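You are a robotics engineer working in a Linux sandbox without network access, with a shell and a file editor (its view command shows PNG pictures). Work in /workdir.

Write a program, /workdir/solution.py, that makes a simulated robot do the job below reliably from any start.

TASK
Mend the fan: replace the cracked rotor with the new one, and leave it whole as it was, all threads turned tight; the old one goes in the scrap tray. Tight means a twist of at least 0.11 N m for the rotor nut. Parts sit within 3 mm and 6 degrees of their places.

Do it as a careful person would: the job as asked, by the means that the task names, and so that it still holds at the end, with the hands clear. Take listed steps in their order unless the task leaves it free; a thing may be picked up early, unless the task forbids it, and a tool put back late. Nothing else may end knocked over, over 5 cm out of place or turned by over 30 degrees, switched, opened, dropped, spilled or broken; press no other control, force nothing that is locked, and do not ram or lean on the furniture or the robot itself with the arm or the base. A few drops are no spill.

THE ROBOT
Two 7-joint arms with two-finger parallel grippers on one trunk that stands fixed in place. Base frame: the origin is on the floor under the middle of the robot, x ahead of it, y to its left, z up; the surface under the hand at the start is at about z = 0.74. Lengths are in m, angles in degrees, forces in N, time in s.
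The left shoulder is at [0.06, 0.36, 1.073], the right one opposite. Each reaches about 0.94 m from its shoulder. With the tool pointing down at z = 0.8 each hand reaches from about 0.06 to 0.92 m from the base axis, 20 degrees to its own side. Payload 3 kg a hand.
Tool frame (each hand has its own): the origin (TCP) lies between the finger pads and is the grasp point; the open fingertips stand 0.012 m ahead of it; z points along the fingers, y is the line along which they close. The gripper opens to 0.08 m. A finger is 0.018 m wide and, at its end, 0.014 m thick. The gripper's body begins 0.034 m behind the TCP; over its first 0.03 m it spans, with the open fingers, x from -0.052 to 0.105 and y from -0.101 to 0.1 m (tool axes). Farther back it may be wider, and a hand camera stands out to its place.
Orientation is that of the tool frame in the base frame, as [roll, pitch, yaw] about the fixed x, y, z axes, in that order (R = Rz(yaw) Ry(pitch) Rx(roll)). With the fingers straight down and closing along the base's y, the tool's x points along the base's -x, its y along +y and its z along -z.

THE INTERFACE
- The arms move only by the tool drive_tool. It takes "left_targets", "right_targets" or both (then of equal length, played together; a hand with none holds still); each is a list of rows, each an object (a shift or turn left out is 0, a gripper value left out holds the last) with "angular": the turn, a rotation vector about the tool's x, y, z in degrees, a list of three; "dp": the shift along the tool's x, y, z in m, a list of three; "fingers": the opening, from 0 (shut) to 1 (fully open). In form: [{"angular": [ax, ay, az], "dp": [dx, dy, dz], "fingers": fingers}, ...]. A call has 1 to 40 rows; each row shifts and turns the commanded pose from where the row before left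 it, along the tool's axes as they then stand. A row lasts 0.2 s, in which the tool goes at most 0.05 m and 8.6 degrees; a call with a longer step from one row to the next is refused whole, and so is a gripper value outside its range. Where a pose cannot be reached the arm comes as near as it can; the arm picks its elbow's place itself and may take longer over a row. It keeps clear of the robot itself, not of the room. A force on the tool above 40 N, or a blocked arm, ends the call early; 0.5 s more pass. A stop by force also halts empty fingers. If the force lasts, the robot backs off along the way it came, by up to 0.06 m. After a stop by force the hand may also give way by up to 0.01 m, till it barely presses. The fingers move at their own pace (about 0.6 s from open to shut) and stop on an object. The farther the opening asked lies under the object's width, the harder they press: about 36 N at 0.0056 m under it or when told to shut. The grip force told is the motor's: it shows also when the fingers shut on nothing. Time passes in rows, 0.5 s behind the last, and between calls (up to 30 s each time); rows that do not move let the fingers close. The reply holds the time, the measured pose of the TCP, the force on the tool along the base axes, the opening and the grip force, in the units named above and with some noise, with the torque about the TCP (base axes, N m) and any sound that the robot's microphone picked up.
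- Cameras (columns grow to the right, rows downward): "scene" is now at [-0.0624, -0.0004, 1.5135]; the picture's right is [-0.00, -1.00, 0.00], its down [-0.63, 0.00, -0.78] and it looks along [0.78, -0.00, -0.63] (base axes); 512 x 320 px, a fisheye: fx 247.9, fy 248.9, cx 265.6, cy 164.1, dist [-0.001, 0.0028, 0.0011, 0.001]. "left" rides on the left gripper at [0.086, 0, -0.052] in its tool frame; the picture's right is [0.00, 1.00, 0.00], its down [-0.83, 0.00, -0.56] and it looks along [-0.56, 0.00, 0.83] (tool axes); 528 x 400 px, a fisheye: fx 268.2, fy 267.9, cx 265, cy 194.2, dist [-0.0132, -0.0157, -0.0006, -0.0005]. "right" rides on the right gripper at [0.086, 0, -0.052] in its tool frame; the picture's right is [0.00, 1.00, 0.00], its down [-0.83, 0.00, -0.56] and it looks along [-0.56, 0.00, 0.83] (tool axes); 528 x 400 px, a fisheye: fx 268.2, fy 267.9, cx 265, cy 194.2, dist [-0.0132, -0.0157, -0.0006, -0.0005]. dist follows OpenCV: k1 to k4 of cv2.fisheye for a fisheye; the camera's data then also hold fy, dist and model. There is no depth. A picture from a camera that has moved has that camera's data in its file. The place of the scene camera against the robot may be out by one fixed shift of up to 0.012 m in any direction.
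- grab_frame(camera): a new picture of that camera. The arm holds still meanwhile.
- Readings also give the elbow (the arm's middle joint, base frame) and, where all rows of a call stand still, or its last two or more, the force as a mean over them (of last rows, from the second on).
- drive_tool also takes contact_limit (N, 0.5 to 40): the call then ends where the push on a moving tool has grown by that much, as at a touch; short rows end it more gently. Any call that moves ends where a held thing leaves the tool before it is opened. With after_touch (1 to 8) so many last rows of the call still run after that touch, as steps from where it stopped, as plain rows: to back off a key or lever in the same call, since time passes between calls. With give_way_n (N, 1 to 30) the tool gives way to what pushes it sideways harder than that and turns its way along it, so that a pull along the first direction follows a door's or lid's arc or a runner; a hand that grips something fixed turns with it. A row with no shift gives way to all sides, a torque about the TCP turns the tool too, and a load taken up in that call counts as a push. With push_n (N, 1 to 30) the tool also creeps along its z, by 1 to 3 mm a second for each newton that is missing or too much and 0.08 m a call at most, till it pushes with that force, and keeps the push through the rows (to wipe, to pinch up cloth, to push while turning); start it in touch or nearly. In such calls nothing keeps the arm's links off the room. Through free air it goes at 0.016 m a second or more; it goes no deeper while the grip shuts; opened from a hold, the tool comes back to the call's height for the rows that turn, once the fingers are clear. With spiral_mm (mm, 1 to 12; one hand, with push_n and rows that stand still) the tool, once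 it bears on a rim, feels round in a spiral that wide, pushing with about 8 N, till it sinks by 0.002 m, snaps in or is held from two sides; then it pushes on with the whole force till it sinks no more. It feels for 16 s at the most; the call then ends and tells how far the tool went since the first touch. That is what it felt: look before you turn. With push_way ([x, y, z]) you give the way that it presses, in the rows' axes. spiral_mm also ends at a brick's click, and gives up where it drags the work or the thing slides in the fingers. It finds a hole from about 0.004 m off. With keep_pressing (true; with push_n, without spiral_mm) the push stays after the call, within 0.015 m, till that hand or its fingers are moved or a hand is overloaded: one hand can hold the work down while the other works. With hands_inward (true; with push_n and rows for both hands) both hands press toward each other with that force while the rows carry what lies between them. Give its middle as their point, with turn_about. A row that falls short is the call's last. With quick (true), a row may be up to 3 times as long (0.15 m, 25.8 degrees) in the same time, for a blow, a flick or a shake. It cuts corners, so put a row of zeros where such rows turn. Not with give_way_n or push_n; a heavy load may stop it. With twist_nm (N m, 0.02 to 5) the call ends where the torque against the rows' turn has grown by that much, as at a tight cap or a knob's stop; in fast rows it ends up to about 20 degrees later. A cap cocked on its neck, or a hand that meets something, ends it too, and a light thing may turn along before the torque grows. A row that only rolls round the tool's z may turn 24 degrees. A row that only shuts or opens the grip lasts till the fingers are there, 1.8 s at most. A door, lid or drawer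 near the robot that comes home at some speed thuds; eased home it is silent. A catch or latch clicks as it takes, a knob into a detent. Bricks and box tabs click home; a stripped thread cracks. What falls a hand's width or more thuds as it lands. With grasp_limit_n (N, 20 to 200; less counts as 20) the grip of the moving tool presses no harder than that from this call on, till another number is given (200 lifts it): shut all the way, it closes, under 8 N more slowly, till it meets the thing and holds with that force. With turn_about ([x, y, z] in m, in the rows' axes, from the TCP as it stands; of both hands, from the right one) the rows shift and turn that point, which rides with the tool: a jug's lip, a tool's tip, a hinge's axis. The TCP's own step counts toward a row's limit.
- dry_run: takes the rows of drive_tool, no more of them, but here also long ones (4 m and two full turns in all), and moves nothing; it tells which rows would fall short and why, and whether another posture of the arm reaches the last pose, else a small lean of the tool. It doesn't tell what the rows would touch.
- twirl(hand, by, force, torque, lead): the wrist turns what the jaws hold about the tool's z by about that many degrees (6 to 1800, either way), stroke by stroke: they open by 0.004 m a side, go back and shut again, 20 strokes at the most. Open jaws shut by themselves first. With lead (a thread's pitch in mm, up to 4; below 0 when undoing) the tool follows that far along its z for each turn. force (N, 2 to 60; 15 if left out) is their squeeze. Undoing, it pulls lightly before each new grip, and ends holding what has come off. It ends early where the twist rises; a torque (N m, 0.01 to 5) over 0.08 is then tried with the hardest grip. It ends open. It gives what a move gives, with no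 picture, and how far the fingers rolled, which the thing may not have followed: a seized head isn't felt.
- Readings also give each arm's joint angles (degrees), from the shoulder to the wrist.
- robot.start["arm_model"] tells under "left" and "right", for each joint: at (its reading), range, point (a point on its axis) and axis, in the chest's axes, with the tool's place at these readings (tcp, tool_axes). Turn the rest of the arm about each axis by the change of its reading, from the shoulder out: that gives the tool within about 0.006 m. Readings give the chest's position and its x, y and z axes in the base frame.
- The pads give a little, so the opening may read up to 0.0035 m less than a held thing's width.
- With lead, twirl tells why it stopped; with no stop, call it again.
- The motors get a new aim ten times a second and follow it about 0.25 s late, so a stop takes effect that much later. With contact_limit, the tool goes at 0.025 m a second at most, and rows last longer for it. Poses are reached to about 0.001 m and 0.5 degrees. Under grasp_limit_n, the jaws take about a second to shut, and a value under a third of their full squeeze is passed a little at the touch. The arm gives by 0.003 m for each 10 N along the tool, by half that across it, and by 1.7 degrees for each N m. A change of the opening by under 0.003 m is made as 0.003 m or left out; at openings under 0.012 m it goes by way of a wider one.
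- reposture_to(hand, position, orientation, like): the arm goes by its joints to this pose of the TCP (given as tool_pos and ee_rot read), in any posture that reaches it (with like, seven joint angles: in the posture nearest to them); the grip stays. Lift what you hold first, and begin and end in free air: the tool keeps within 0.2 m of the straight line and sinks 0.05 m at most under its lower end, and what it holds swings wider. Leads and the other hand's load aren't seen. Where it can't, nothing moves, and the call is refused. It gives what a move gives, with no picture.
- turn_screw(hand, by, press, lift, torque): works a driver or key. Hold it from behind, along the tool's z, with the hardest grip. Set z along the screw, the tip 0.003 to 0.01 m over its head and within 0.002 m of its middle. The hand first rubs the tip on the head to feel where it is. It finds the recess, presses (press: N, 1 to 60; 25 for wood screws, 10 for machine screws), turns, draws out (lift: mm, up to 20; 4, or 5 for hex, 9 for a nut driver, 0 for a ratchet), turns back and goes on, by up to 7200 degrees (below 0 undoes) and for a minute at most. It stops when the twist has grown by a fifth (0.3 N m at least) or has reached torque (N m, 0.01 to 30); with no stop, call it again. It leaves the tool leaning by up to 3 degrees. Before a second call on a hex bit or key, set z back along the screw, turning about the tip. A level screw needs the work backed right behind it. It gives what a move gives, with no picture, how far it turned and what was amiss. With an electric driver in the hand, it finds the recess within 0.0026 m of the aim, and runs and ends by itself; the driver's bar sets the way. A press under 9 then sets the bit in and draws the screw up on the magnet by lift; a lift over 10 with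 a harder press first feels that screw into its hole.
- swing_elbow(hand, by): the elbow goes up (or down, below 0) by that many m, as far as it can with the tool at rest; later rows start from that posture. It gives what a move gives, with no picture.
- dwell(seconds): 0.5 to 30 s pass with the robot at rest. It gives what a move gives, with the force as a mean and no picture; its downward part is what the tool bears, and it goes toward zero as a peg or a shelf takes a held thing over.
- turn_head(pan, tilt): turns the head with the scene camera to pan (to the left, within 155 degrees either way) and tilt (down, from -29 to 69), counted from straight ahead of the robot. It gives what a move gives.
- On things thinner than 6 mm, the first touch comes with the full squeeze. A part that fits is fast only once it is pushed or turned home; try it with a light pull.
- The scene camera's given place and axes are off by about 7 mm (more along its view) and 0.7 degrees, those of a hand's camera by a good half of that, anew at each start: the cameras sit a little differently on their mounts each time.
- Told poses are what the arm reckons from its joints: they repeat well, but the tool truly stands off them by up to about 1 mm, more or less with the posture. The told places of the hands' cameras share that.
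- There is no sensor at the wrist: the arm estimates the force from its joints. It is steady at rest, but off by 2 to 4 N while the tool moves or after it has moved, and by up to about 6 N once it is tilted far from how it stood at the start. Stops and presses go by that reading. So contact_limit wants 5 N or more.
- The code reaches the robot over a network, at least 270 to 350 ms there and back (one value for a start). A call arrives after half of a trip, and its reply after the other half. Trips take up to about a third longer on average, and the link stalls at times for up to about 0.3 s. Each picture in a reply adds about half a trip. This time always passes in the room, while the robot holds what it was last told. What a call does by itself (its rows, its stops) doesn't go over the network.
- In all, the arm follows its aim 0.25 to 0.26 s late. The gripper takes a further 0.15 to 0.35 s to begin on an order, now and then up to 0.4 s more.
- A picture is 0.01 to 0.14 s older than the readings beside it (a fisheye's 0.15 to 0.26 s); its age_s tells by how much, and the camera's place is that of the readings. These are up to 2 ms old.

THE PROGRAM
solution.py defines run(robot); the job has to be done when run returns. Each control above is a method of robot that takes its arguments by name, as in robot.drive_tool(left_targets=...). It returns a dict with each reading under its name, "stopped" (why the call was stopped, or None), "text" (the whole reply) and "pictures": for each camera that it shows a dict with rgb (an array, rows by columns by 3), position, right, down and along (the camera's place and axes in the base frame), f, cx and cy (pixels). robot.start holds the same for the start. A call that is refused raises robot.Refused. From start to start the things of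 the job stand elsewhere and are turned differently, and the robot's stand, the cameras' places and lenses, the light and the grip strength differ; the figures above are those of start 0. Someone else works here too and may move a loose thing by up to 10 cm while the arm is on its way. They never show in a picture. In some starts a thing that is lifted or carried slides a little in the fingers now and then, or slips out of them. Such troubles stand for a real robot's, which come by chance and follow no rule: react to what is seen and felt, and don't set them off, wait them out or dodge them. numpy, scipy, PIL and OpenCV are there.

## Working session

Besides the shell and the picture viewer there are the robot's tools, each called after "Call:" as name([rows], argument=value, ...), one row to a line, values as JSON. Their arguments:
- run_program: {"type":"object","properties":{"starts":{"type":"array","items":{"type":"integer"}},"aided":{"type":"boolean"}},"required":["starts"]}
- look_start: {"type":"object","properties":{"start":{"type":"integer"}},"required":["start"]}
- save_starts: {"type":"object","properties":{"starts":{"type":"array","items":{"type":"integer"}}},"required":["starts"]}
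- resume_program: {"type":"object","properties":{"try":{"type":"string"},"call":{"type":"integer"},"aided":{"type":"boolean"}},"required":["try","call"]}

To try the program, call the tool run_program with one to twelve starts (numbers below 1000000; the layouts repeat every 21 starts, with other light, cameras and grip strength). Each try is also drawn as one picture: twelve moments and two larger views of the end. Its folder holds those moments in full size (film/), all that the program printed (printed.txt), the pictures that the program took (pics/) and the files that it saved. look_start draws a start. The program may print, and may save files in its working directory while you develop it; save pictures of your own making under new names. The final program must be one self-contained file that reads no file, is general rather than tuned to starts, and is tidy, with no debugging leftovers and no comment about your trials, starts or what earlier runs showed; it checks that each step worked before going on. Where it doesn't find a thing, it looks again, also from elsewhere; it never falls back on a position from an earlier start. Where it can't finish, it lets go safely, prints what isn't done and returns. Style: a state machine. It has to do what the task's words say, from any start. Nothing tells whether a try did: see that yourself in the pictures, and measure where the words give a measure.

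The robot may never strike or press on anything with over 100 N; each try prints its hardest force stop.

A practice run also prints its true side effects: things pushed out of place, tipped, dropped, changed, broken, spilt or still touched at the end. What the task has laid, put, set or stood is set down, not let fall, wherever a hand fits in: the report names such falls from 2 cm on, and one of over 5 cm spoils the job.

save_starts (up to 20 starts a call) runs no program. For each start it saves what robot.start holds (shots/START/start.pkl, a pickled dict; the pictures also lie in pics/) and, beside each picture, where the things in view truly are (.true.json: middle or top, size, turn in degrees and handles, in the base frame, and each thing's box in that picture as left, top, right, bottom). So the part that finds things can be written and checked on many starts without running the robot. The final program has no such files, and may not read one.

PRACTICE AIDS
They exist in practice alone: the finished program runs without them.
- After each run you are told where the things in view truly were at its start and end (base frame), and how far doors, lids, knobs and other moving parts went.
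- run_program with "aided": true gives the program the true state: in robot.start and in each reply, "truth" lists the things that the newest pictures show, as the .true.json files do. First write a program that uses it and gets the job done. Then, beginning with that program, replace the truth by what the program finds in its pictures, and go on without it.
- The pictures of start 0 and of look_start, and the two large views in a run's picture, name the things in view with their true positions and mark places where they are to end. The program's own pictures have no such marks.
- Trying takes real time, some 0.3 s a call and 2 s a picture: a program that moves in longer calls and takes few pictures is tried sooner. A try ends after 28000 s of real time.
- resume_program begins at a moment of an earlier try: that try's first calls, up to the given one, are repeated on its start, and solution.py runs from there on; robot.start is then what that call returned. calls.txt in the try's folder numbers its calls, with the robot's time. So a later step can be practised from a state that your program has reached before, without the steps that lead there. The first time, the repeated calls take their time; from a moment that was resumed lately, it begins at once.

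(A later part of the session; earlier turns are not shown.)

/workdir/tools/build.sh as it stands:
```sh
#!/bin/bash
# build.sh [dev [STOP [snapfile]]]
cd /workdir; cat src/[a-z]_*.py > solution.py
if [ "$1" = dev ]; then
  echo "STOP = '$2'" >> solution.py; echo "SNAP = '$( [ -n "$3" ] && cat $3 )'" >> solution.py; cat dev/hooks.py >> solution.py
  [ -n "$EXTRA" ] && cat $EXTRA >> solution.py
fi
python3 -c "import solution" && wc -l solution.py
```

```bash
cd /workdir && cat src/f_bench.py
```

```text
# ---------------------------------------------------------------- handling things

@dataclass(eq=False)
class Thing:
    name: str
    kind: Kind
    seat: Pose = None      # where it belongs, in the fan's frame
    pose: Pose = None      # where it was last seen or held
    astray: bool = False   # it may have fallen, and lie any way up
    done: bool = False     # it has been put where it is to stay

    def seen_at(self, pose):
        """Take a new pose, turned to the look-alike that is nearest to the old one."""
        if self.pose and self.kind.period:
            change = pose.yaw - self.pose.yaw
            pose = Pose(pose.p, pose.R @ spin(wrap(change, self.kind.period) - change))
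        self.pose = pose


ALL_ROUND = range(0, 360, 15)
LEANS = (0, *(sign * lean for lean in (3, 6, 9, 12, 15, 18, 24, 30, 36, 42, 48) for sign in (1, -1)))
MILD_LEANS = [lean for lean in LEANS if abs(lean) <= 30]
# Where parts had best wait, counted from the fan, so that none is carried over another.
BERTHS = {CLIP: (0.1, 0.46, 0), NUT: (0.1, 0.28, 0), GUARD: (-0.08, 0.29, 0),
          OLD_ROTOR: (-0.12, -0.22, 0), NEW_ROTOR: (-0.12, -0.22, 0)}
# Places to look from for a missing thing, counted from the fan.
LOOKOUTS = {'left': [(-0.1, 0.15), (-0.1, -0.12), (0.0, 0.25), (-0.1, 0.42)],
            'right': [(-0.1, -0.35), (-0.12, -0.1), (0.02, -0.32), (-0.1, -0.52)]}


class Bench:
    """The things on the table, and the ways to find, pick up, set down and fit them."""

    CELL = 0.005

    def __init__(self, robot):
        self.setbacks = Setback, robot.Refused
        self.left, self.right = Arm(robot, 'left'), Arm(robot, 'right')
        self.fan, self.tray = Thing('fan', SHUT_FAN), Thing('scrap tray', TRAY)
        self.clips = [Thing('clip', CLIP, Pose(stud + UP * CLIP_SEAT)) for stud in STUDS]
        self.guard = Thing('guard', GUARD, Pose(UP * GUARD_SEAT))
        self.nut = Thing('nut', NUT, Pose(UP * NUT_SEAT))
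        self.old = Thing('cracked rotor', OLD_ROTOR, Pose(UP * ROTOR_SEAT))
        self.new = Thing('new rotor', NEW_ROTOR, Pose(UP * ROTOR_SEAT))
        self.things = [self.fan, self.tray, self.guard, self.nut, self.old, self.new, *self.clips]
        self.shaft = Thing('shaft', SHAFT, Pose(UP * ROTOR_SEAT))
        self.fan_home = Thing('place of the fan', SHUT_FAN)
        self.cells = grid((0.7, 0.15), 0.7, self.CELL)
        self.bare = np.zeros(self.cells.shape[:2], bool)

    def use(self, arm):
        """Clear the other arm out of the way."""
        other = self.right if arm is self.left else self.left
        if other.aim is not REST[other.side]:
            other.travel(REST[other.side], still=0)
        return arm

    def place_of(self, part):
        return self.fan.pose @ part.seat

    def on_table(self, thing):
        return thing.pose is not None and thing.pose.p[2] < TABLE + 0.05

    def on_fan(self, thing):
        return thing.pose is not None and not (thing.astray or self.on_table(thing))

    def others(self, part):
        return [thing for thing in self.things if thing is not part and self.on_table(thing)]

    def where(self, thing):
        """A thing's pose; a part that sits on the fan has gone along with it."""
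        return self.place_of(thing) if self.on_fan(thing) else thing.pose

    def obstacles(self, part):
        others = [thing for thing in self.things if thing is not part and thing.pose]
        return [column for thing in others for column in thing.kind.columns(self.where(thing))]

    def note_bare_table(self, view):
        self.bare |= cv2.blur(view.from_above('wood', self.cells, TABLE)[0], (3, 3)) > 0.6

    def claim(self, thing, poses):
        """Give a thing the first of the poses that is not a look-alike's; True if there is one."""
        twins = [other for other in self.things if other.kind is thing.kind and other is not thing and not other.astray]
        taken = [(self.where(twin).p, 0.014) for twin in twins]
        if thing is self.nut:
            taken.append((self.guard.pose.p, 0.1))
        for pose in poses:
            if all(np.linalg.norm(pose.p - point) > radius for point, radius in taken):
                thing.seen_at(pose)
                return True
        return False

    def spot(self, view, thing, radius, z=None):
        """Look in a view for a thing standing within radius of where it was; True if it is there."""
        expected = thing.pose or Pose(view.tool.p)
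        expected = upright(expected.p, z or expected.p[2], expected.yaw)
        return self.claim(thing, [pose.at(expected.p[2]) for pose in find(view, thing.kind, expected, radius)])

    def lookouts(self, *arms):
        centre = self.fan.pose.p if self.fan.pose else WITHIN_BOTH + (0.12, 0, 0)
        return [centre + (x, y, 0) for arm in arms for x, y in LOOKOUTS[arm.side]]

    def locate(self, arm, thing):
        """Look from two sides for a thing where it was, and then from other places over the table."""
        self.use(arm)
        thing.pose = self.where(thing)
        lookouts = (arm.look_at(place, CRUISE + 0.08) for place in self.lookouts(arm))
        while True:
            for turn in (0, -70) if thing.pose else ():
                view = arm.look_at(thing.pose.p, turn=turn * SIGN[arm.side])
                self.note_bare_table(view)
                if self.spot(view, thing, 0.02) or self.spot(view, thing, 0.2, TABLE):
                    return view
            if not any(self.spot(view, thing, 0.45, TABLE) for view in lookouts):
                thing.astray = thing.seat is not None and thing.pose is not None
                raise Setback(f'the {thing.name} is not to be seen')

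    def calibrate(self, arm, thing):
        if arm.mount is None:
            self.locate(arm, thing)
            for view in arm.calibrate(thing):
                self.note_bare_table(view)

    def follow_fan(self, view):
        pose, match, _ = fit([view], self.fan.kind.shape, self.fan.pose, STANDING)
        if match > 0.5:
            self.fan.pose = pose
        return match > 0.5

    def costs(self, arm, poses, part, barely=False):
        """How awkward each tool pose is for handling a part; infinite if out of reach or obstructed."""
        stand = postures(arm.side, poses)
        balls = stand.balls(forearm_radius=0.075)[:, :-2]
        room = clearance(balls, self.obstacles(part))
        overhang = (balls[..., 0] + balls[..., 3]).max(axis=1) - stand.p[:, 0]
        lean = np.degrees(np.arccos(np.clip(-stand.R[:, 2, 2], -1, 1)))
        stretch = np.maximum(stand.span - 0.698, 0)
        cost = lean + 0.02 * np.abs(stand.roll) + 30 * overhang + 1500 * stretch - 400 * np.minimum(room, 0.025)
        above = Posture(arm.side, stand.p + UP * 0.05, stand.R)
        possible = stand.reachable(barely) & above.reachable(barely) & (room > (0.003 if barely else 0.006))
        return np.where(possible, cost, np.inf)

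    def easiest(self, arm, poses, part, barely=False):
        costs = self.costs(arm, poses, part, barely) if poses else []
        return poses[np.argmin(costs)] if np.isfinite(costs).any() else None

    def grip_on(self, arm, part, point, leans=(0,), yaws=ALL_ROUND):
        """The easiest grip on a part that stands at a point, or None."""
        turns = [attitude(yaw, lean) for lean in leans for yaw in yaws]
        return self.easiest(arm, [Pose(point + UP * (part.kind.grip - 0.012 + tip_depth(R)), R) for R in turns], part)

    def leans_at(self, arm, part, point, yaws=ALL_ROUND):
        """The leans of the hand with which it can stand a part at a point."""
        return [lean for lean in MILD_LEANS if self.grip_on(arm, part, point, [lean], yaws)]

    def obtain(self, arm, part, leans=(0,), turns=ALL_ROUND):
        """Pick a part up with the hand at one of the given turns from it; if need be, move it nearer first."""
        for _ in range(3):
            self.locate(arm, part)
            grip = self.grip_on(arm, part, part.pose.p, leans, [part.pose.yaw + turn for turn in turns])
            if grip:
                return self.pick(arm, part, grip)
            self.ferry(part, arm, leans)
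        raise Setback(f'the {part.name} is out of reach')

    def handiest(self, part):
        """The arm that can grip a part with the least lean, or None."""
        grips = {arm: self.grip_on(arm, part, part.pose.p, LEANS) for arm in (self.left, self.right)}
        return min(filter(grips.get, grips), key=lambda arm: grips[arm].R[2, 2], default=None)

    def ferry(self, part, taker, leans=(0,)):
        """Move a part to where an arm can take it, unless it lies there already."""
        if not self.grip_on(taker, part, part.pose.p, leans):
            self.shift(part)

    def shift(self, part):
        """Pick a part off the table with whichever arm can, and park it anew."""
        if not self.handiest(part):
            self.make_way(part)
        arm = self.handiest(part) or self.left
        self.calibrate(arm, part)
        self.locate(arm, part)
        grip = self.grip_on(arm, part, part.pose.p, LEANS)
        if not grip:
            raise Setback(f'the {part.name} is out of reach')
        self.pick(arm, part, grip)
        self.park(arm)

    def pick(self, arm, part, grip):
        expected = part.pose.p
        arm.travel(grip + UP * 0.04, width=part.kind.width + 0.022)
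        if not self.spot(arm.look(), part, 0.015):
            raise Setback(f'the {part.name} is no longer where it was')
        grip = grip + (part.pose.p - expected)
        arm.settle(grip + UP * 0.02)
        if arm.sink(grip.p[2], step=0.004) > 0.003:
            part.astray = True
            raise Setback(f'the fingers did not get round the {part.name}')
        self.grasp(arm, part)
        arm.take(part)
        arm.check_hold(GRIPPED)
        arm.move(arm.aim + UP * (0.02 if self.on_table(part) else 0.045), step=0.005)
        away = (part.pose.p - self.fan.pose.p) * [1, 1, 0]
        overlap = part.kind.radius + self.fan.kind.radius - np.linalg.norm(away)
        if expected[2] < TABLE + 0.01 and overlap > 0:
            arm.move(arm.within_reach(arm.aim + unit(away) * overlap), step=0.01)

    def grasp(self, arm, part, width=None):
        width = width or part.kind.width
        arm.jaws(0)
        if not arm.grips(width):
            arm.jaws(width + 0.012)
            part.astray = True
            raise Setback(f'the fingers missed the {part.name}')

    def propped(self, arm, tilt):
        """The tool pose that has the load touch down at the origin, tilted so that the hand leans less."""
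        tool = arm.hold.inverse()
        turn = Pose(R=rotation(tilt * unit(np.cross(UP, tool.R @ (0.01, 0, 1)))))
        return turn @ tool + UP * -turn(arm.load.kind.hull)[:, 2].min()

    def carrying(self, arm, point, z, yaws=ALL_ROUND, tilt=0):
        """The easiest tool pose that stands the load at a point, or None."""
        tool = self.propped(arm, tilt)
        return self.easiest(arm, [upright(point, z, yaw) @ tool for yaw in yaws], arm.load, barely=True)

    def free_spots(self, part, near, ease=1.0):
        """Places on the bare table with room for a part, the nearest to a point first; `ease` scales the margins."""
        bare = cv2.morphologyEx(self.bare.astype(np.uint8), cv2.MORPH_CLOSE, np.ones((7, 7), np.uint8))
        room = cv2.distanceTransform(bare, cv2.DIST_L2, 5)[::4, ::4] * self.CELL
        border = 0.105 if part.kind.small else part.kind.radius + 0.012
        spots = self.cells[::4, ::4][room > ease * border] + UP * TABLE
        for thing in self.others(part) + [self.fan_home] * (part is not self.fan):
            least = max(part.kind.radius + thing.kind.radius + ease * 0.015, 0.058)
            spots = spots[np.linalg.norm((spots - thing.pose.p)[:, :2], axis=1) > least]
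        return spots[np.linalg.norm((spots - near)[:, :2], axis=1).argsort()]

    def park(self, arm):
        """Set the load down on the table, if possible where the arm that needs it next can take it up again."""
        part = arm.load
        takers = (self.right, self.left) if part is self.old else (self.left, self.right)
        tilts = [tilt for tilt in range(0, 181, 10) if abs(self.propped(arm, tilt).R[2, 1]) < 0.15]
        for ease, tilt, taker, reach in itertools.product((1.0, 0.5), tilts, takers, (0.74, 0.82)):
            handy = [spot for spot in self.free_spots(part, self.fan.pose.p + BERTHS[part.kind], ease)
                     if max(apart(spot, SHOULDER[one.side]) for one in (arm, taker)) < reach]
            for spot in handy[:150]:
                tool = self.carrying(arm, spot, TABLE, tilt=tilt)
                if tool and self.grip_on(taker, part, spot + polar(0.01, outward(taker.side, spot))):
                    return self.set_down(arm, tool, tilt)
        raise Setback(f'there is no room for the {part.name}')

    def set_down(self, arm, tool, tilt=0):
        part, place = arm.load, tool @ self.propped(arm, tilt).inverse()
        arm.travel(tool + UP * 0.035)
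        arm.check_hold()
        tool = place @ self.propped(arm, tilt)
        arm.feel(tool + UP * 0.008, step=0.004)
        if arm.sink(tool.p[2], beyond=0.012, step=0.0015) > 0.007:
            arm.move(tool + UP * 0.05, step=0.01)
            self.bare &= np.linalg.norm((self.cells - place.p)[..., :2], axis=-1) > 0.03
            raise Setback(f'the {part.name} met something on its way down')
        backward = unit(np.maximum(-tool.R[:, 2], (-1, -1, 0.1)))
        arm.release(away=(0.02 + part.kind.radius) * backward if tilt else UP * 0.03)
        part.pose, part.astray = upright(part.pose.p, place.p[2], part.pose.yaw), part.astray or tilt > 0

    def free_hands(self):
        """Set down what is carried, and let go of anything else."""
        for arm in (self.right, self.left):
            if arm.load:
                self.park(self.use(arm))
            elif arm.squeeze > 5 and arm.opening > 0.001:
                arm.release()

    def reach_round(self, clip):
        """Put the left fingers round a clip; gives the right hand's way to just over the guard."""
        left, columns = self.left, SHUT_FAN.columns(self.fan.pose)
        for grip, holds in plan_pulls(self.fan.pose.p, clip.pose.p, columns):
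            left.travel(grip + UP * 0.045, width=CLIP.width + 0.011, still=1)
            left.aim = left.pose
            if left.feel(grip, step=0.004) and left.pose.p[2] > grip.p[2] + 0.003:
                raise Setback('the fingers did not get round a clip')
            for hold in holds:
                way = plan_approach(grip, hold + UP * 0.01, columns)
                if self.right.can_go(*way, hold):
                    return way
        centre = self.fan.pose.p
        for spot in self.free_spots(self.fan, centre + 0.035 * unit(WITHIN_BOTH - centre))[:1]:
            self.carry_fan(Pose(spot, self.fan.pose.R))
        raise Setback('the fan stood too far off for both hands')

    def pull_off(self, clip):
        """Pull a clip off its stud while the right hand holds the fan down."""
        left, right = self.left, self.right
        self.locate(left, self.fan)
        clip.pose = self.place_of(clip)
        far, near, hover = self.reach_round(clip)
        self.grasp(left, clip)
        grip, hold = left.aim, left.pose.inverse() @ clip.pose
        try:
            right.move(far, near, width=0)
            right.move(hover, step=0.015, still=1)
            right.bear_down(hover + UP * -0.01, 28, stride=0.008)
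            for rise in (0.012, 0.004, 0.004):
                left.move(left.aim + UP * rise, step=0.001)
                if left.grips(CLIP.width) and left.pose.p[2] > left.aim.p[2] - 0.002:
                    clip.pose = left.pose @ hold
                    left.take(clip)
                    return
            raise Setback('a clip did not come off')
        finally:
            if not left.load:
                left.move(grip if left.grips(CLIP.width) else left.aim, step=0.003)
                left.jaws(CLIP.width + 0.011)
            if apart(right.aim.p, hover.p) < 0.03:
                right.move(hover, step=0.005)
                right.move(near, far, REST['right'])

    def take_off(self, part):
        """Take a clip, the guard or a rotor off the fan, and park it."""
        arm, part.done = self.left, False
        if part.kind is CLIP:
            self.pull_off(part)
        elif part is self.guard:
            self.fan.kind = OPEN_FAN
            self.obtain(arm, part, turns=(-60, 60, 180))
        else:
            if part is self.old and self.grip_on(self.right, part, self.where(part).p, MILD_LEANS):
                arm = self.right
            self.obtain(arm, part, MILD_LEANS)
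        self.park(arm)

    def topmost(self):
        return next(filter(self.on_fan, (*self.clips, self.guard, self.nut, self.new, self.old)), self.shaft)

    def fan_handle(self):
        """The part by which the fan can be lifted, or None while something sits loosely on it."""
        if all(map(self.on_fan, self.clips)):
            return self.guard
        return self.topmost() if self.topmost() in (self.nut, self.shaft) else None

    def carry_fan(self, place):
        """Lift the fan just clear of the table and set it down at a place; pushed from above, it would tip."""
        arm, handle = self.left, self.fan_handle()
        self.locate(arm, self.fan)
        yaws = bearing(place.p - self.fan.pose.p) + np.array([-90, 90])
        grip = handle and self.grip_on(arm, handle, self.place_of(handle).p, yaws=yaws)
        if grip is None:
            raise Setback('the fan offers no firm grip')
        arm.travel(grip + UP * 0.03, width=handle.kind.width + 0.022, still=0)
        arm.feel(grip, step=0.004)
        self.grasp(arm, handle)
        there = place @ self.fan.pose.inverse() @ grip
        arm.move(grip + UP * 0.009, step=0.002)
        arm.move(there + UP * 0.009, step=0.005)
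        arm.move(there, step=0.002)
        arm.release()
        self.fan.pose = place
        self.locate(arm, self.fan)

    def place_aside(self, part):
        """The nearest place for the fan at which it does not keep the left hand from a part."""
        here = self.fan.pose
        for spot in self.free_spots(self.fan, here.p)[:250]:
            self.fan.pose = here + (spot - here.p) * 0.8
            grip = self.grip_on(self.left, part, part.pose.at(TABLE).p, LEANS)
            self.fan.pose = here
            if grip and apart(spot, SHOULDER['left']) < 0.76 and apart(spot, here.p) > 0.02:
                return Pose(spot, here.R)
        raise Setback(f'the {part.name} is out of reach')

    def make_way(self, part):
        """Move the fan aside, so that a part behind it or under it can be reached."""
        place, loose = self.place_aside(part), not self.fan_handle()
        while not self.fan_handle():
            self.take_off(self.topmost())
            place = self.place_aside(part)
        self.carry_fan(place)
        if loose:
            raise Setback(f'loose parts had to come off, to move the fan away from the {part.name}')

    def clear_round_fan(self):
        """Take away what lies too close to the fan or on its place, and put the fan back there."""
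        for part in filter(self.on_table, (self.guard, self.old, *self.clips)):
            distance = min(apart(part.pose.p, fan.pose.p) for fan in (self.fan, self.fan_home))
            if distance < part.kind.radius + self.fan.kind.radius + 0.005:
                self.shift(part)
        self.put_fan_back()

    def put_fan_back(self):
        home, now = self.fan_home.pose, self.fan.pose
        if home and self.fan_handle() and (apart(home.p, now.p) > 0.02 or abs(wrap(home.yaw - now.yaw)) > 12):
            self.carry_fan(home)

    def thread_on(self, part, top, yaws, short=0.0):
        """Lower the held part over the shaft or studs that end at `top`, to `short` above its seat.

        A deep fit is found by feeling round; a shallow one by trying again a little to each side.
        """
        arm, place = self.left, self.place_of(part)
        rise = top - part.seat.p[2]
        tool = self.carrying(arm, place.p, place.p[2], yaws)
        if tool is None:
            raise Setback(f'the place for the {part.name} is out of reach')
        place = upright(place.p, place.p[2], (tool @ arm.hold).yaw)
        arm.travel(tool + UP * (rise + 0.03))
        shallow = rise - short < 0.005
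        for offset in (np.zeros(3), *ring(0.0016, 0, 6 if shallow else 0)):
            arm.check_hold(SLID)
            tool = place @ arm.hold.inverse() + offset
            home = tool.p[2] + short
            arm.settle(tool + UP * (rise + 0.003))
            if arm.sink(home, beyond=0.012) > 0.0035 and not shallow:
                arm.seek()
            if -0.007 < arm.pose.p[2] - home < (0.0018 if shallow else 0.0035):
                return
            arm.move(arm.aim.at(tool.p[2] + rise + 0.03), step=0.005, still=2)
        part.astray = True
        raise Setback(f'the {part.name} did not come to its seat')
```

```bash
cd /workdir && cat src/h_job.py
```

```text
# ---------------------------------------------------------------- the job

class State(Enum):
    """The steps of the job, in their order."""
    SURVEY = 'find the fan, the new rotor and the scrap tray'
    FETCH = 'bring the new rotor within reach'
    UNCLIP = 'pull the clips off'
    OPEN = 'lift the guard off'
    UNSCREW = 'take the nut off'
    REMOVE = 'take the cracked rotor off'
    MOUNT = 'put the new rotor on'
    SCREW = 'turn the nut on tight'
    CLOSE = 'put the guard back'
    CLIP = 'press the clips home'
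    SCRAP = 'lay the cracked rotor in the scrap tray'
    DONE = 'done'


class Job(Rescue):
    """A state machine: each state has a method of its name, which gives the next state or raises Setback."""

    TRIES = 8

    def survey(self):
        left_view, right_view = self.left.look(), self.right.look()
        self.note_bare_table(left_view)
        self.note_bare_table(right_view)
        self.spot(left_view, self.fan, 0.5, TABLE)
        self.calibrate(self.left, self.fan)
        self.fan_home.pose = self.fan.pose
        for thing in (self.tray, self.new):
            if not self.spot(right_view, thing, 0.5, TABLE):
                self.locate(self.right, thing)
        for thing in (self.fan, self.tray, self.new):
            self.bare |= np.linalg.norm(self.cells - thing.pose.p * [1, 1, 0], axis=-1) < thing.kind.radius + 0.01
        for part in (self.guard, self.nut, self.old, *self.clips):
            part.pose = self.place_of(part)
        self.clips.sort(key=lambda clip: -apart(clip.pose.p, SHOULDER['left']))
        return State.FETCH

    def fetch(self):
        self.locate(self.handiest(self.new) or self.left, self.new)
        self.ferry(self.new, self.left)
        self.put_fan_back()
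        self.calibrate(self.right, self.new)
        return State.UNCLIP

    def unclip(self):
        for clip in filter(self.on_fan, self.clips):
            self.take_off(clip)
        return State.OPEN

    def open(self):
        if self.on_fan(self.guard):
            self.take_off(self.guard)
        return State.UNSCREW

    def centre_on_nut(self):
        """Bring the open fingers round the nut on the shaft; gives how far it stands above its seat."""
        arm, nut = self.left, self.nut
        R = attitude(outward('left', self.fan.pose.p))
        if apart(arm.aim.p, self.fan.pose.p) > 0.004:
            self.locate(arm, self.fan)
            arm.travel(Pose(self.place_of(nut).p + UP * 0.05, R), width=0.046, still=0)
        arm.move(Pose(arm.aim.p, R), still=2)
        view = arm.look()
        self.follow_fan(view)
        place = self.place_of(nut)
        fits = [fit([view], NUT.shape, place + UP * rise, THREADED) for rise in (0, 0.004, 0.008)]
        nut.pose, match, _ = max(fits, key=lambda result: result[1])
        if match < 0.35:
            nut.astray = True
            raise Setback('the nut is not on the shaft')
        arm.settle(Pose(nut.pose.p + UP * NUT.grip, R))
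        return nut.pose.p[2] - place.p[2]

    def unscrew(self):
        arm = self.left
        for by, force in [(-20, 50)] + [(-1100, 20)] * 6:
            if self.on_table(self.nut):
                return State.REMOVE
            self.centre_on_nut()
            arm.twirl(by, force)
            if 'come off' in arm.stopped and arm.grips(NUT.width):
                self.nut.pose = Pose(arm.pose.p - UP * NUT.grip)
                arm.take(self.nut)
                arm.move(arm.aim + UP * 0.02, step=0.004)
                self.park(arm)
        raise Setback('the nut did not come off')

    def remove(self):
        left, right, old = self.left, self.right, self.old
        self.locate(left, old)
        if not self.on_table(old):
            old.seat = self.new.seat = Pose(old.seat.p, spin(old.pose.yaw - self.fan.pose.yaw))
            if self.grip_on(right, old, old.pose.p + polar(0.005, 45), self.tray_leans()):
                self.lay_in_tray()
            else:
                self.obtain(left, old)
                self.park(left)
        return State.MOUNT

    def mount(self):
        arm = self.left
        self.locate(arm, self.fan)
        self.obtain(arm, self.new)
        self.thread_on(self.new, SHAFT_TOP, [self.place_of(self.new).yaw + turn for turn in (0, 120, 240)])
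        arm.release()
        self.follow_fan(self.locate(arm, self.new))
        return State.MOUNT if self.on_table(self.new) else State.SCREW

    def screw(self):
        arm = self.left
        if self.on_table(self.new):
            return State.MOUNT
        if self.on_table(self.nut):
            self.locate(arm, self.fan)
            self.obtain(arm, self.nut)
            self.thread_on(self.nut, SHAFT_TOP, ALL_ROUND, short=0.0078)
            arm.twirl(720, 15)
        for _ in range(8):
            self.centre_on_nut()
            arm.twirl(1000, 15, torque=1.5 * TIGHT)
            if 'twist' in arm.stopped and self.centre_on_nut() < 0.0015 and self.tighten():
                arm.move(arm.aim + UP * 0.03, step=0.015)
                return State.CLOSE
        raise Setback('the nut did not come tight')

    def tighten(self):
        """Turn the seated nut a little further with a hard grip; True if it holds against that."""
        arm = self.left
        self.grasp(arm, self.nut)
        idle, twists = arm.torque, []
        for _ in range(8):
            arm.move(arm.aim @ Pose(R=spin(1.7)), still=2)
            twists.append(arm.torque)
        arm.jaws(0.046)
        return np.percentile(twists, 75) - (idle + arm.torque) / 2 > 1.2 * TIGHT

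    def close(self):
        arm = self.left
        if self.on_table(self.guard):
            self.locate(arm, self.fan)
            self.clear_round_fan()
            self.obtain(arm, self.guard, turns=(-60, 60))
            self.thread_on(self.guard, STUD_TOP, [self.fan.pose.yaw])
            arm.release()
        self.locate(arm, self.guard)
        if self.on_table(self.guard):
            raise Setback('the guard is not on the fan')
        self.fan.kind = SHUT_FAN
        return State.CLIP

    def clip(self):
        if self.fan.kind is OPEN_FAN:
            return State.CLOSE
        for clip in self.clips:
            if not clip.done:
                self.push_on(clip)
        self.locate(self.left, self.fan)
        self.put_fan_back()
        return State.SCRAP

    def push_on(self, clip):
        """Set a clip on its stud and press it home."""
        arm = self.left
        self.locate(arm, self.fan)
        place = self.place_of(clip).p
        yaws = [bearing(place - self.fan.pose.p) + turn for turn in (0, -9, 9, -18, 18, 180, 171, 189, 162, 198)]
        leans = self.leans_at(arm, clip, place, yaws)
        if not leans:
            self.put_fan_back()
            raise Setback('a stud is out of reach')
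        R = self.grip_on(arm, clip, place, leans, yaws).R
        arm.snapped = False
        if self.on_table(clip):
            self.obtain(arm, clip, leans)
            turn = clip.pose.yaw - bearing(-arm.pose.R[:, 0])
            self.thread_on(clip, STUD_TOP, [yaw + turn for yaw in yaws], short=0.001)
            arm.release(margin=0.011)
        self.locate(arm, clip)
        if self.on_table(clip):
            raise Setback('a clip is not on its stud')
        clip.done = arm.snapped or self.press_home(clip.pose.p, R)
        if not clip.done:
            self.pull_off(clip)
            raise Setback('a clip did not snap home')

    def press_home(self, place, R):
        """Press on a clip with the shut fingertips; True if it snapped."""
        arm = self.left
        edge = (np.clip(-0.05 * R[2, 0], -0.007, 0.007), 0, 0.012)
        touch = Pose(place + UP * CLIP.height - R @ edge, R)
        arm.travel(touch + UP * 0.01, width=0, still=5)
        arm.bear_down(touch, 34, stride=0.004)
        arm.move(touch + UP * 0.012, step=0.004)
        return arm.snapped

    def tray_leans(self):
        return self.leans_at(self.right, self.old, self.tray.pose.p + (0.005, 0, 0))

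    def lay_in_tray(self):
        arm = self.right
        self.locate(arm, self.tray)
        self.obtain(arm, self.old, self.tray_leans())
        tool = self.carrying(arm, self.tray.pose.p, TRAY_FLOOR)
        if tool is None:
            raise Setback('the scrap tray is out of reach')
        self.set_down(arm, tool)
        self.old.done = True

    def scrap(self):
        arm, old, tray = self.right, self.old, self.tray
        if not old.done:
            self.ferry(old, arm, self.tray_leans())
            self.lay_in_tray()
        old.done = self.spot(self.locate(arm, tray), old, 0.02) and apart(old.pose.p, tray.pose.p) < 0.02
        if not old.done:
            raise Setback('the cracked rotor does not lie in the tray')
        return State.DONE

    def withdraw(self):
        """Set down whatever is held, and take both hands away."""
        for step in (self.free_hands, self.put_fan_back, lambda: self.use(self.left), lambda: self.use(self.right)):
            try:
                step()
            except self.setbacks as setback:
                print(f'While withdrawing: {setback}.')

    def run(self, state=State.SURVEY):
        tries = dict.fromkeys(State, 0)
        while state is not State.DONE and tries[state] < self.TRIES:
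            tries[state] += 1
            try:
                self.free_hands()
                self.recover()
                state = getattr(self, state.name.lower())()
            except self.setbacks as setback:
                print(f'While trying to {state.value}: {setback}.')
                tries[state] += 2 * isinstance(setback, Knock)
        self.withdraw()
        steps = list(State)
        undone = [step.value for step in steps[steps.index(state):-1]]
        if undone:
            print('Not done: ' + '; '.join(undone) + '.')
        else:
            print('The fan is mended and the cracked rotor is in the tray.')


def run(robot):
    Job(robot).run()
```

```bash
cd /workdir && cat src/e_arm.py src/g_rescue.py
```

```text
# ---------------------------------------------------------------- the arms

class Setback(Exception):
    """A step did not work; it may on another try."""


class Knock(Setback):
    """An arm ran into something."""


class Arm:
    """One arm: its readings, the pose that it was last sent to, and what it holds."""

    def __init__(self, robot, side):
        self.robot, self.side = robot, side
        self.mount = self.load = self.hold = self.held_width = None
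        self.snapped = False
        self.read(robot.start)
        self.aim = self.pose

    def read(self, reply):
        def own(name):
            return reply[f'{self.side}_{name}']
        self.pose = Pose(own('tool_pos'), Rotation.from_euler('xyz', own('ee_rot'), degrees=True).as_matrix())
        self.force, self.torque = np.array(own('force')), own('moment')[2]
        self.opening, self.squeeze, self.roll = own('opening'), own('grasp_force'), own('joint angles')[6]
        self.stopped, self.text = reply.get('stopped') or '', reply.get('text') or ''
        self.snapped |= 'snap' in self.text

    def play(self, rows, **limits):
        """Drive the rows; True if all of them ran."""
        for first in range(0, len(rows), 40):
            self.read(self.robot.drive_tool(**{f'{self.side}_targets': rows[first:first + 40]}, **limits))
            if self.stopped or 'out of reach' in self.text:
                return False
        return True

    def rows(self, targets, step):
        poses = [self.aim] + route(self.side, self.aim, targets, step, roll=self.roll)
        changes = [before.inverse() @ after for before, after in zip(poses, poses[1:])]
        return [{'dp': change.p.tolist(), 'angular': Rotation.from_matrix(change.R).as_rotvec(degrees=True).tolist()}
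                for change in changes]

    def can_go(self, *targets):
        rows = self.rows(targets, 0.04)
        return len(rows) <= 40 and 'fall short' not in self.robot.dry_run(**{f'{self.side}_targets': rows})['text']

    def grips(self, width):
        return abs(self.opening - width) < 0.0035

    def mind_load(self):
        part = self.load
        if part is None:
            return
        part.pose = self.pose @ self.hold
        if self.opening < self.held_width - 0.004:
            part.astray, self.load, self.aim = True, None, self.pose
            raise Setback(f'the {part.name} slipped out of the fingers')

    def halted(self):
        reason = self.stopped or 'out of reach'
        self.read(self.robot.dwell(seconds=0.8))
        self.aim = self.pose
        self.mind_load()
        raise (Knock if 'force' in reason else Setback)(f'the {self.side} arm stopped: {reason}')

    def move(self, *targets, width=None, step=0.04, still=0):
        rows = self.rows(targets, step)
        if width is not None:
            rows[len(rows) // 2]['fingers'] = width / 0.08
        if not self.play(rows + [{}] * still):
            self.halted()
        self.aim = targets[-1]
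        self.mind_load()

    def within_reach(self, pose):
        posture = Posture(self.side, pose.p, pose.R)
        return pose + unit((SHOULDER[self.side] - pose.p) * [1, 1, 0]) * 1.1 * max(0, posture.span - 0.7)

    def travel(self, target, width=None, still=2):
        """Go to a pose by way of a height that clears everything on the table."""
        near = apart(self.aim.p, target.p) < 0.015 and np.trace(self.aim.R.T @ target.R) > 2.95
        height = CRUISE + 0.15 * (1 + max(self.aim.R[2, 2], target.R[2, 2]))
        overhead = [self.within_reach(pose.at(max(pose.p[2], height))) for pose in (self.aim, target)]
        self.move(*([] if near else overhead), target, width=width, still=still)
        if still and np.linalg.norm(self.pose.p - target.p) > 0.0035:
            self.aim = self.pose

    def settle(self, target):
        """Go to a nearby pose, taking out the level error that the readings show."""
        for _ in range(4):
            self.aim = self.aim + 0.6 * (self.pose.p - self.aim.p)
            self.feel(target, limit=10, step=0.005)
            if apart(self.pose.p, target.p) < 0.0006:
                break

    def feel(self, target, limit=6, step=0.002):
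        """Move straight toward a pose till something is touched; True if something was."""
        if self.play(self.rows([target], step), contact_limit=limit):
            self.aim = target
        elif 'as much as was asked' in self.stopped:
            way = unit(target.p - self.aim.p)
            self.aim = self.aim + way * (way @ (self.pose.p - self.aim.p))
        else:
            self.halted()
        self.mind_load()
        return bool(self.stopped)

    def sink(self, z, beyond=0.0, step=0.002):
        """Go down to height z, or up to `beyond` lower, yielding to side pushes; gives how far above z it ends."""
        for _ in range(5):
            before = self.pose.p[2]
            if not self.feel(self.aim.at(z - beyond), step=step):
                break
            if self.pose.p[2] < z + 0.002 or self.pose.p[2] > before - 0.0007:
                break
            self.move(self.aim + 1.5 * (self.pose.p - self.aim.p) * [1, 1, 0])
        return self.pose.p[2] - z

    def seek(self):
        """Feel round in a spiral till the load slips on."""
        self.play([{}] * 10, push_n=8, spiral_mm=3)
        self.aim = self.pose
        self.mind_load()

    def bear_down(self, target, force, stride):
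        """Touch down at about a pose, and press straight down till the force is reached or something snaps home."""
        idle, self.snapped = self.force, False
        if not self.feel(target + UP * -0.012, limit=7):
            raise Setback(f'the {self.side} hand met nothing to press on')
        for _ in range(8):
            push = self.force - idle
            if push[2] > force - 2 or self.snapped:
                break
            self.move(self.aim + [*push[:2] * 0.0002, max(-stride, (push[2] - force) * 0.0005)], step=0.0015)

    def jaws(self, width):
        self.play([{'fingers': width / 0.08}])

    def take(self, part):
        self.load, self.hold, self.held_width = part, self.pose.inverse() @ part.pose, self.opening
        self.hold.p[1] -= self.hold(UP * part.kind.height / 2)[1]

    def check_hold(self, slack=GRIPPED + SLID):
        """See how the load sits in the fingers."""
        hold, match, _ = fit([self.look().in_tool_frame()], self.load.kind.shape, self.hold, slack)
        if match > 0.4:
            self.hold = hold
        self.mind_load()

    def release(self, margin=0.012, away=UP * 0.03):
        self.mind_load()
        self.load = None
        self.jaws(min(0.08, self.opening + margin))
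        self.move(self.aim + away, step=0.015)

    def twirl(self, by, force, **options):
        self.load, lead = None, math.copysign(THREAD_PITCH_MM, by)
        self.read(self.robot.twirl(hand=self.side, by=by, force=force, lead=lead, **options))
        self.aim = self.pose

    def look(self):
        return View(self.robot.grab_frame(camera=self.side)['pictures'][self.side], self.pose, self.opening, self.mount)

    def look_at(self, point, z=CRUISE + 0.02, turn=0):
        yaw = outward(self.side, point) + turn
        self.travel(self.within_reach(Pose(point - polar(0.025, yaw), attitude(yaw)).at(z)), width=0.08)
        return self.look()

    def look_round(self, point, z=CRUISE + 0.01):
        return [self.look_at(point, z + rise, turn * SIGN[self.side])
                for turn, rise in ((75, 0), (-10, 0.05), (-95, -0.01), (-180, 0.02))]

    def calibrate(self, thing):
        """Find how the camera sits on the hand, by looking at one thing from all round."""
        views = self.look_round(thing.pose.p)
        pose, match, mount = find_mount(views, thing.kind, thing.pose)
        if match < 0.6:
            raise Setback(f'the views of the {thing.name} do not agree')
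        thing.pose, self.mount = pose, mount
        return views


# ---------------------------------------------------------------- fallen parts

class Rescue(Bench):
    """The ways to get back a part that has slipped out of the fingers."""

    def recover(self):
        for part in self.things:
            for _ in range(5):
                if part.astray:
                    self.spot(self.use(self.left).look_at(self.fan.pose.p), self.fan, 0.04)
                    self.search(part)
                    part.astray = not self.stands_properly(part)
                if part.astray:
                    self.stand_up(part)
            if part.astray:
                raise Setback(f'the {part.name} does not stand upright')

    def sighted_arms(self):
        return [arm for arm in (self.left, self.right) if arm.mount]

    def nearer_arm(self, point):
        return self.use(min(self.sighted_arms(), key=lambda arm: apart(point, SHOULDER[arm.side])))

    def search(self, part):
        """Look from all round at where a part fell, then at other places, and at last at the part from close by."""
        places = [part.pose.p, *self.lookouts(self.left, self.right)]
        for place in sorted(places, key=lambda place: apart(place, places[0])):
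            views = self.nearer_arm(place).look_round(place, CRUISE + 0.04)
            if self.spot_tumbled(views, part, place, 0.25):
                views = self.close_views(self.nearer_arm(part.pose.p), part)
                if self.spot_tumbled(views, part, part.pose.p, 0.025):
                    return
        part.pose = Pose(places[0])
        raise Setback(f'the {part.name} is lost')

    def spot_tumbled(self, views, part, near, radius):
        """Look in the views for a part that rests, any way up, on the table or on something on it."""
        def rests(pose):
            points = pose(part.kind.hull)
            return clearance(np.column_stack([points, np.zeros(len(points))]), self.obstacles(part)) < 0.018

        return self.claim(part, filter(rests, find_tumbled(views, part.kind, near, radius)))

    def close_views(self, arm, part):
        views = []
        top = part.pose(part.kind.hull)[:, 2].max()
        for quarter in (75, -15, -105, -180):
            yaw = outward(arm.side, part.pose.p) + quarter * SIGN[arm.side]
            poses = [Pose(part.pose.p - polar(0.015, yaw + turn), attitude(yaw + turn)).at(top + rise)
                     for rise in np.arange(0.025 + part.kind.radius / 3, 0.25, 0.025) for turn in (0, -25, 25)]
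            room = self.finger_room(poses, [0.08] * len(poses), part)
            free = np.isfinite(self.costs(arm, poses, part)) & (room > 0.012)
            if free.any():
                arm.travel(poses[free.argmax()], width=0.08)
            views.append(arm.look() if free.any() else arm.look_at(part.pose.p, turn=quarter * SIGN[arm.side] / 2))
        return views

    def finger_room(self, poses, openings, part):
        balls = [[(*pose((0, side * (opening / 2 + y), z)), 0.009)
                  for side in (-1, 1) for y, z in ((0.007, 0.003), (0.013, -0.016))]
                 for pose, opening in zip(poses, openings)]
        return clearance(np.array(balls), self.obstacles(part))

    def stands_properly(self, part):
        """Whether a part stands upright on the table, in the tray or on its seat."""
        pose, seat = part.pose, self.place_of(part)
        if apart(pose.p, seat.p) < 0.003:
            z, play = seat.p[2], 0.01 if part is self.nut else 0.003
        else:
            z, play = TRAY_FLOOR if apart(pose.p, self.tray.pose.p) < 0.08 else TABLE, 0.003
        if pose.tilt > (25 if part.kind.small else 4) or abs(pose.p[2] - z) > play:
            return False
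        part.pose = upright(pose.p, z, pose.yaw)
        return True

    @staticmethod
    def tumbled_grips(kind, pose):
        """Grips on a part that lies anyhow: the tool's pose, the width held, and how far it is from the usual grip."""
        frame = spin(bearing(pose.R[:, 2])) @ rotation([0, pose.tilt, 0])
        across = [(frame @ attitude(yaw, lean), kind.width, abs(lean))
                  for yaw in ALL_ROUND for lean in range(-180, 180, 6)]
        if kind.small:
            endwise = [(attitude(bearing(pose.R[:, 2]) + turn, lean), kind.height - 0.001, 200)
                       for turn in (-90, 90) for lean in LEANS if abs(pose.tilt - 90) < 20]
            floor = max(TABLE, pose(kind.hull)[:, 2].min())
            return [(Pose(pose(UP * 0.0095), R).at(floor + lift + tip_depth(R)), width, skew + 2000 * lift)
                    for R, width, skew in across + endwise if R[2, 2] < -0.6 and abs(R[2, 1]) < 0.1
                    for lift in np.linspace(0.002, kind.radius - 0.002, 3)]
        grips = [(Pose(pose(UP * (kind.grip - 0.012 + tip_depth(frame.T @ R))), R), width, skew)
                 for R, width, skew in across if R[2, 2] < -0.6 and skew < 40]
        by_ear = [(pose @ Pose(point, attitude(bearing(point), -skew, roll)), width, 100 + skew)
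                  for point, width in kind.ears for skew in range(0, 181, 6) for roll in (0, 180)]
        return grips + [grip for grip in by_ear if grip[0].R[2, 2] < -0.4]

    def stand_up(self, part):
        """Pick a part up as it lies, and set it on the table as nearly upright as the hand allows."""
        choices = self.tumbled_grips(part.kind, part.pose)
        if not choices:
            raise Setback(f'the {part.name} offers no grip')
        grips, widths, skews = zip(*choices)
        room = self.finger_room(grips, np.add(widths, 0.012), part)
        cramped = np.where(room > -0.003, -3000 * np.minimum(room, 0.004), np.inf)
        costs = {arm: 0.3 * self.costs(arm, grips, part, barely=True) + skews + cramped for arm in self.sighted_arms()}
        arm = min(costs, key=lambda arm: costs[arm].min() + 60 * apart(part.pose.p, SHOULDER[arm.side]))
        if not np.isfinite(costs[arm].min()):
            return self.uncover(part)
        grip, width = grips[costs[arm].argmin()], widths[costs[arm].argmin()]
        self.use(arm).travel(grip + 0.035 * unit(UP - grip.R[2, 1] * grip.R[:, 1]), width=width + 0.012)
        arm.feel(grip)
        self.grasp(arm, part, width)
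        arm.take(part)
        if arm.feel(arm.aim + UP * 0.05, limit=9, step=0.004):
            arm.release()
            raise Setback(f'the {part.name} is caught')
        arm.check_hold()
        self.park(arm)

    def uncover(self, part):
        """Take away what keeps the fingers from a part: the rotor if it lies in the fan, or else the fan."""
        if self.on_table(part):
            self.make_way(part)
        elif self.topmost() in (self.old, self.new):
            self.take_off(self.topmost())
        else:
            raise Setback(f'the fingers cannot get at the {part.name}')
```

```bash
cd /workdir && tools/build.sh && cp -r src /tmp/src_033 && cp solution.py /tmp/solution_033.py && ls runs | tail -5
```

```text
1674 solution.py
032_start159
032_start180
033_start143
034_start143
035_start143
```

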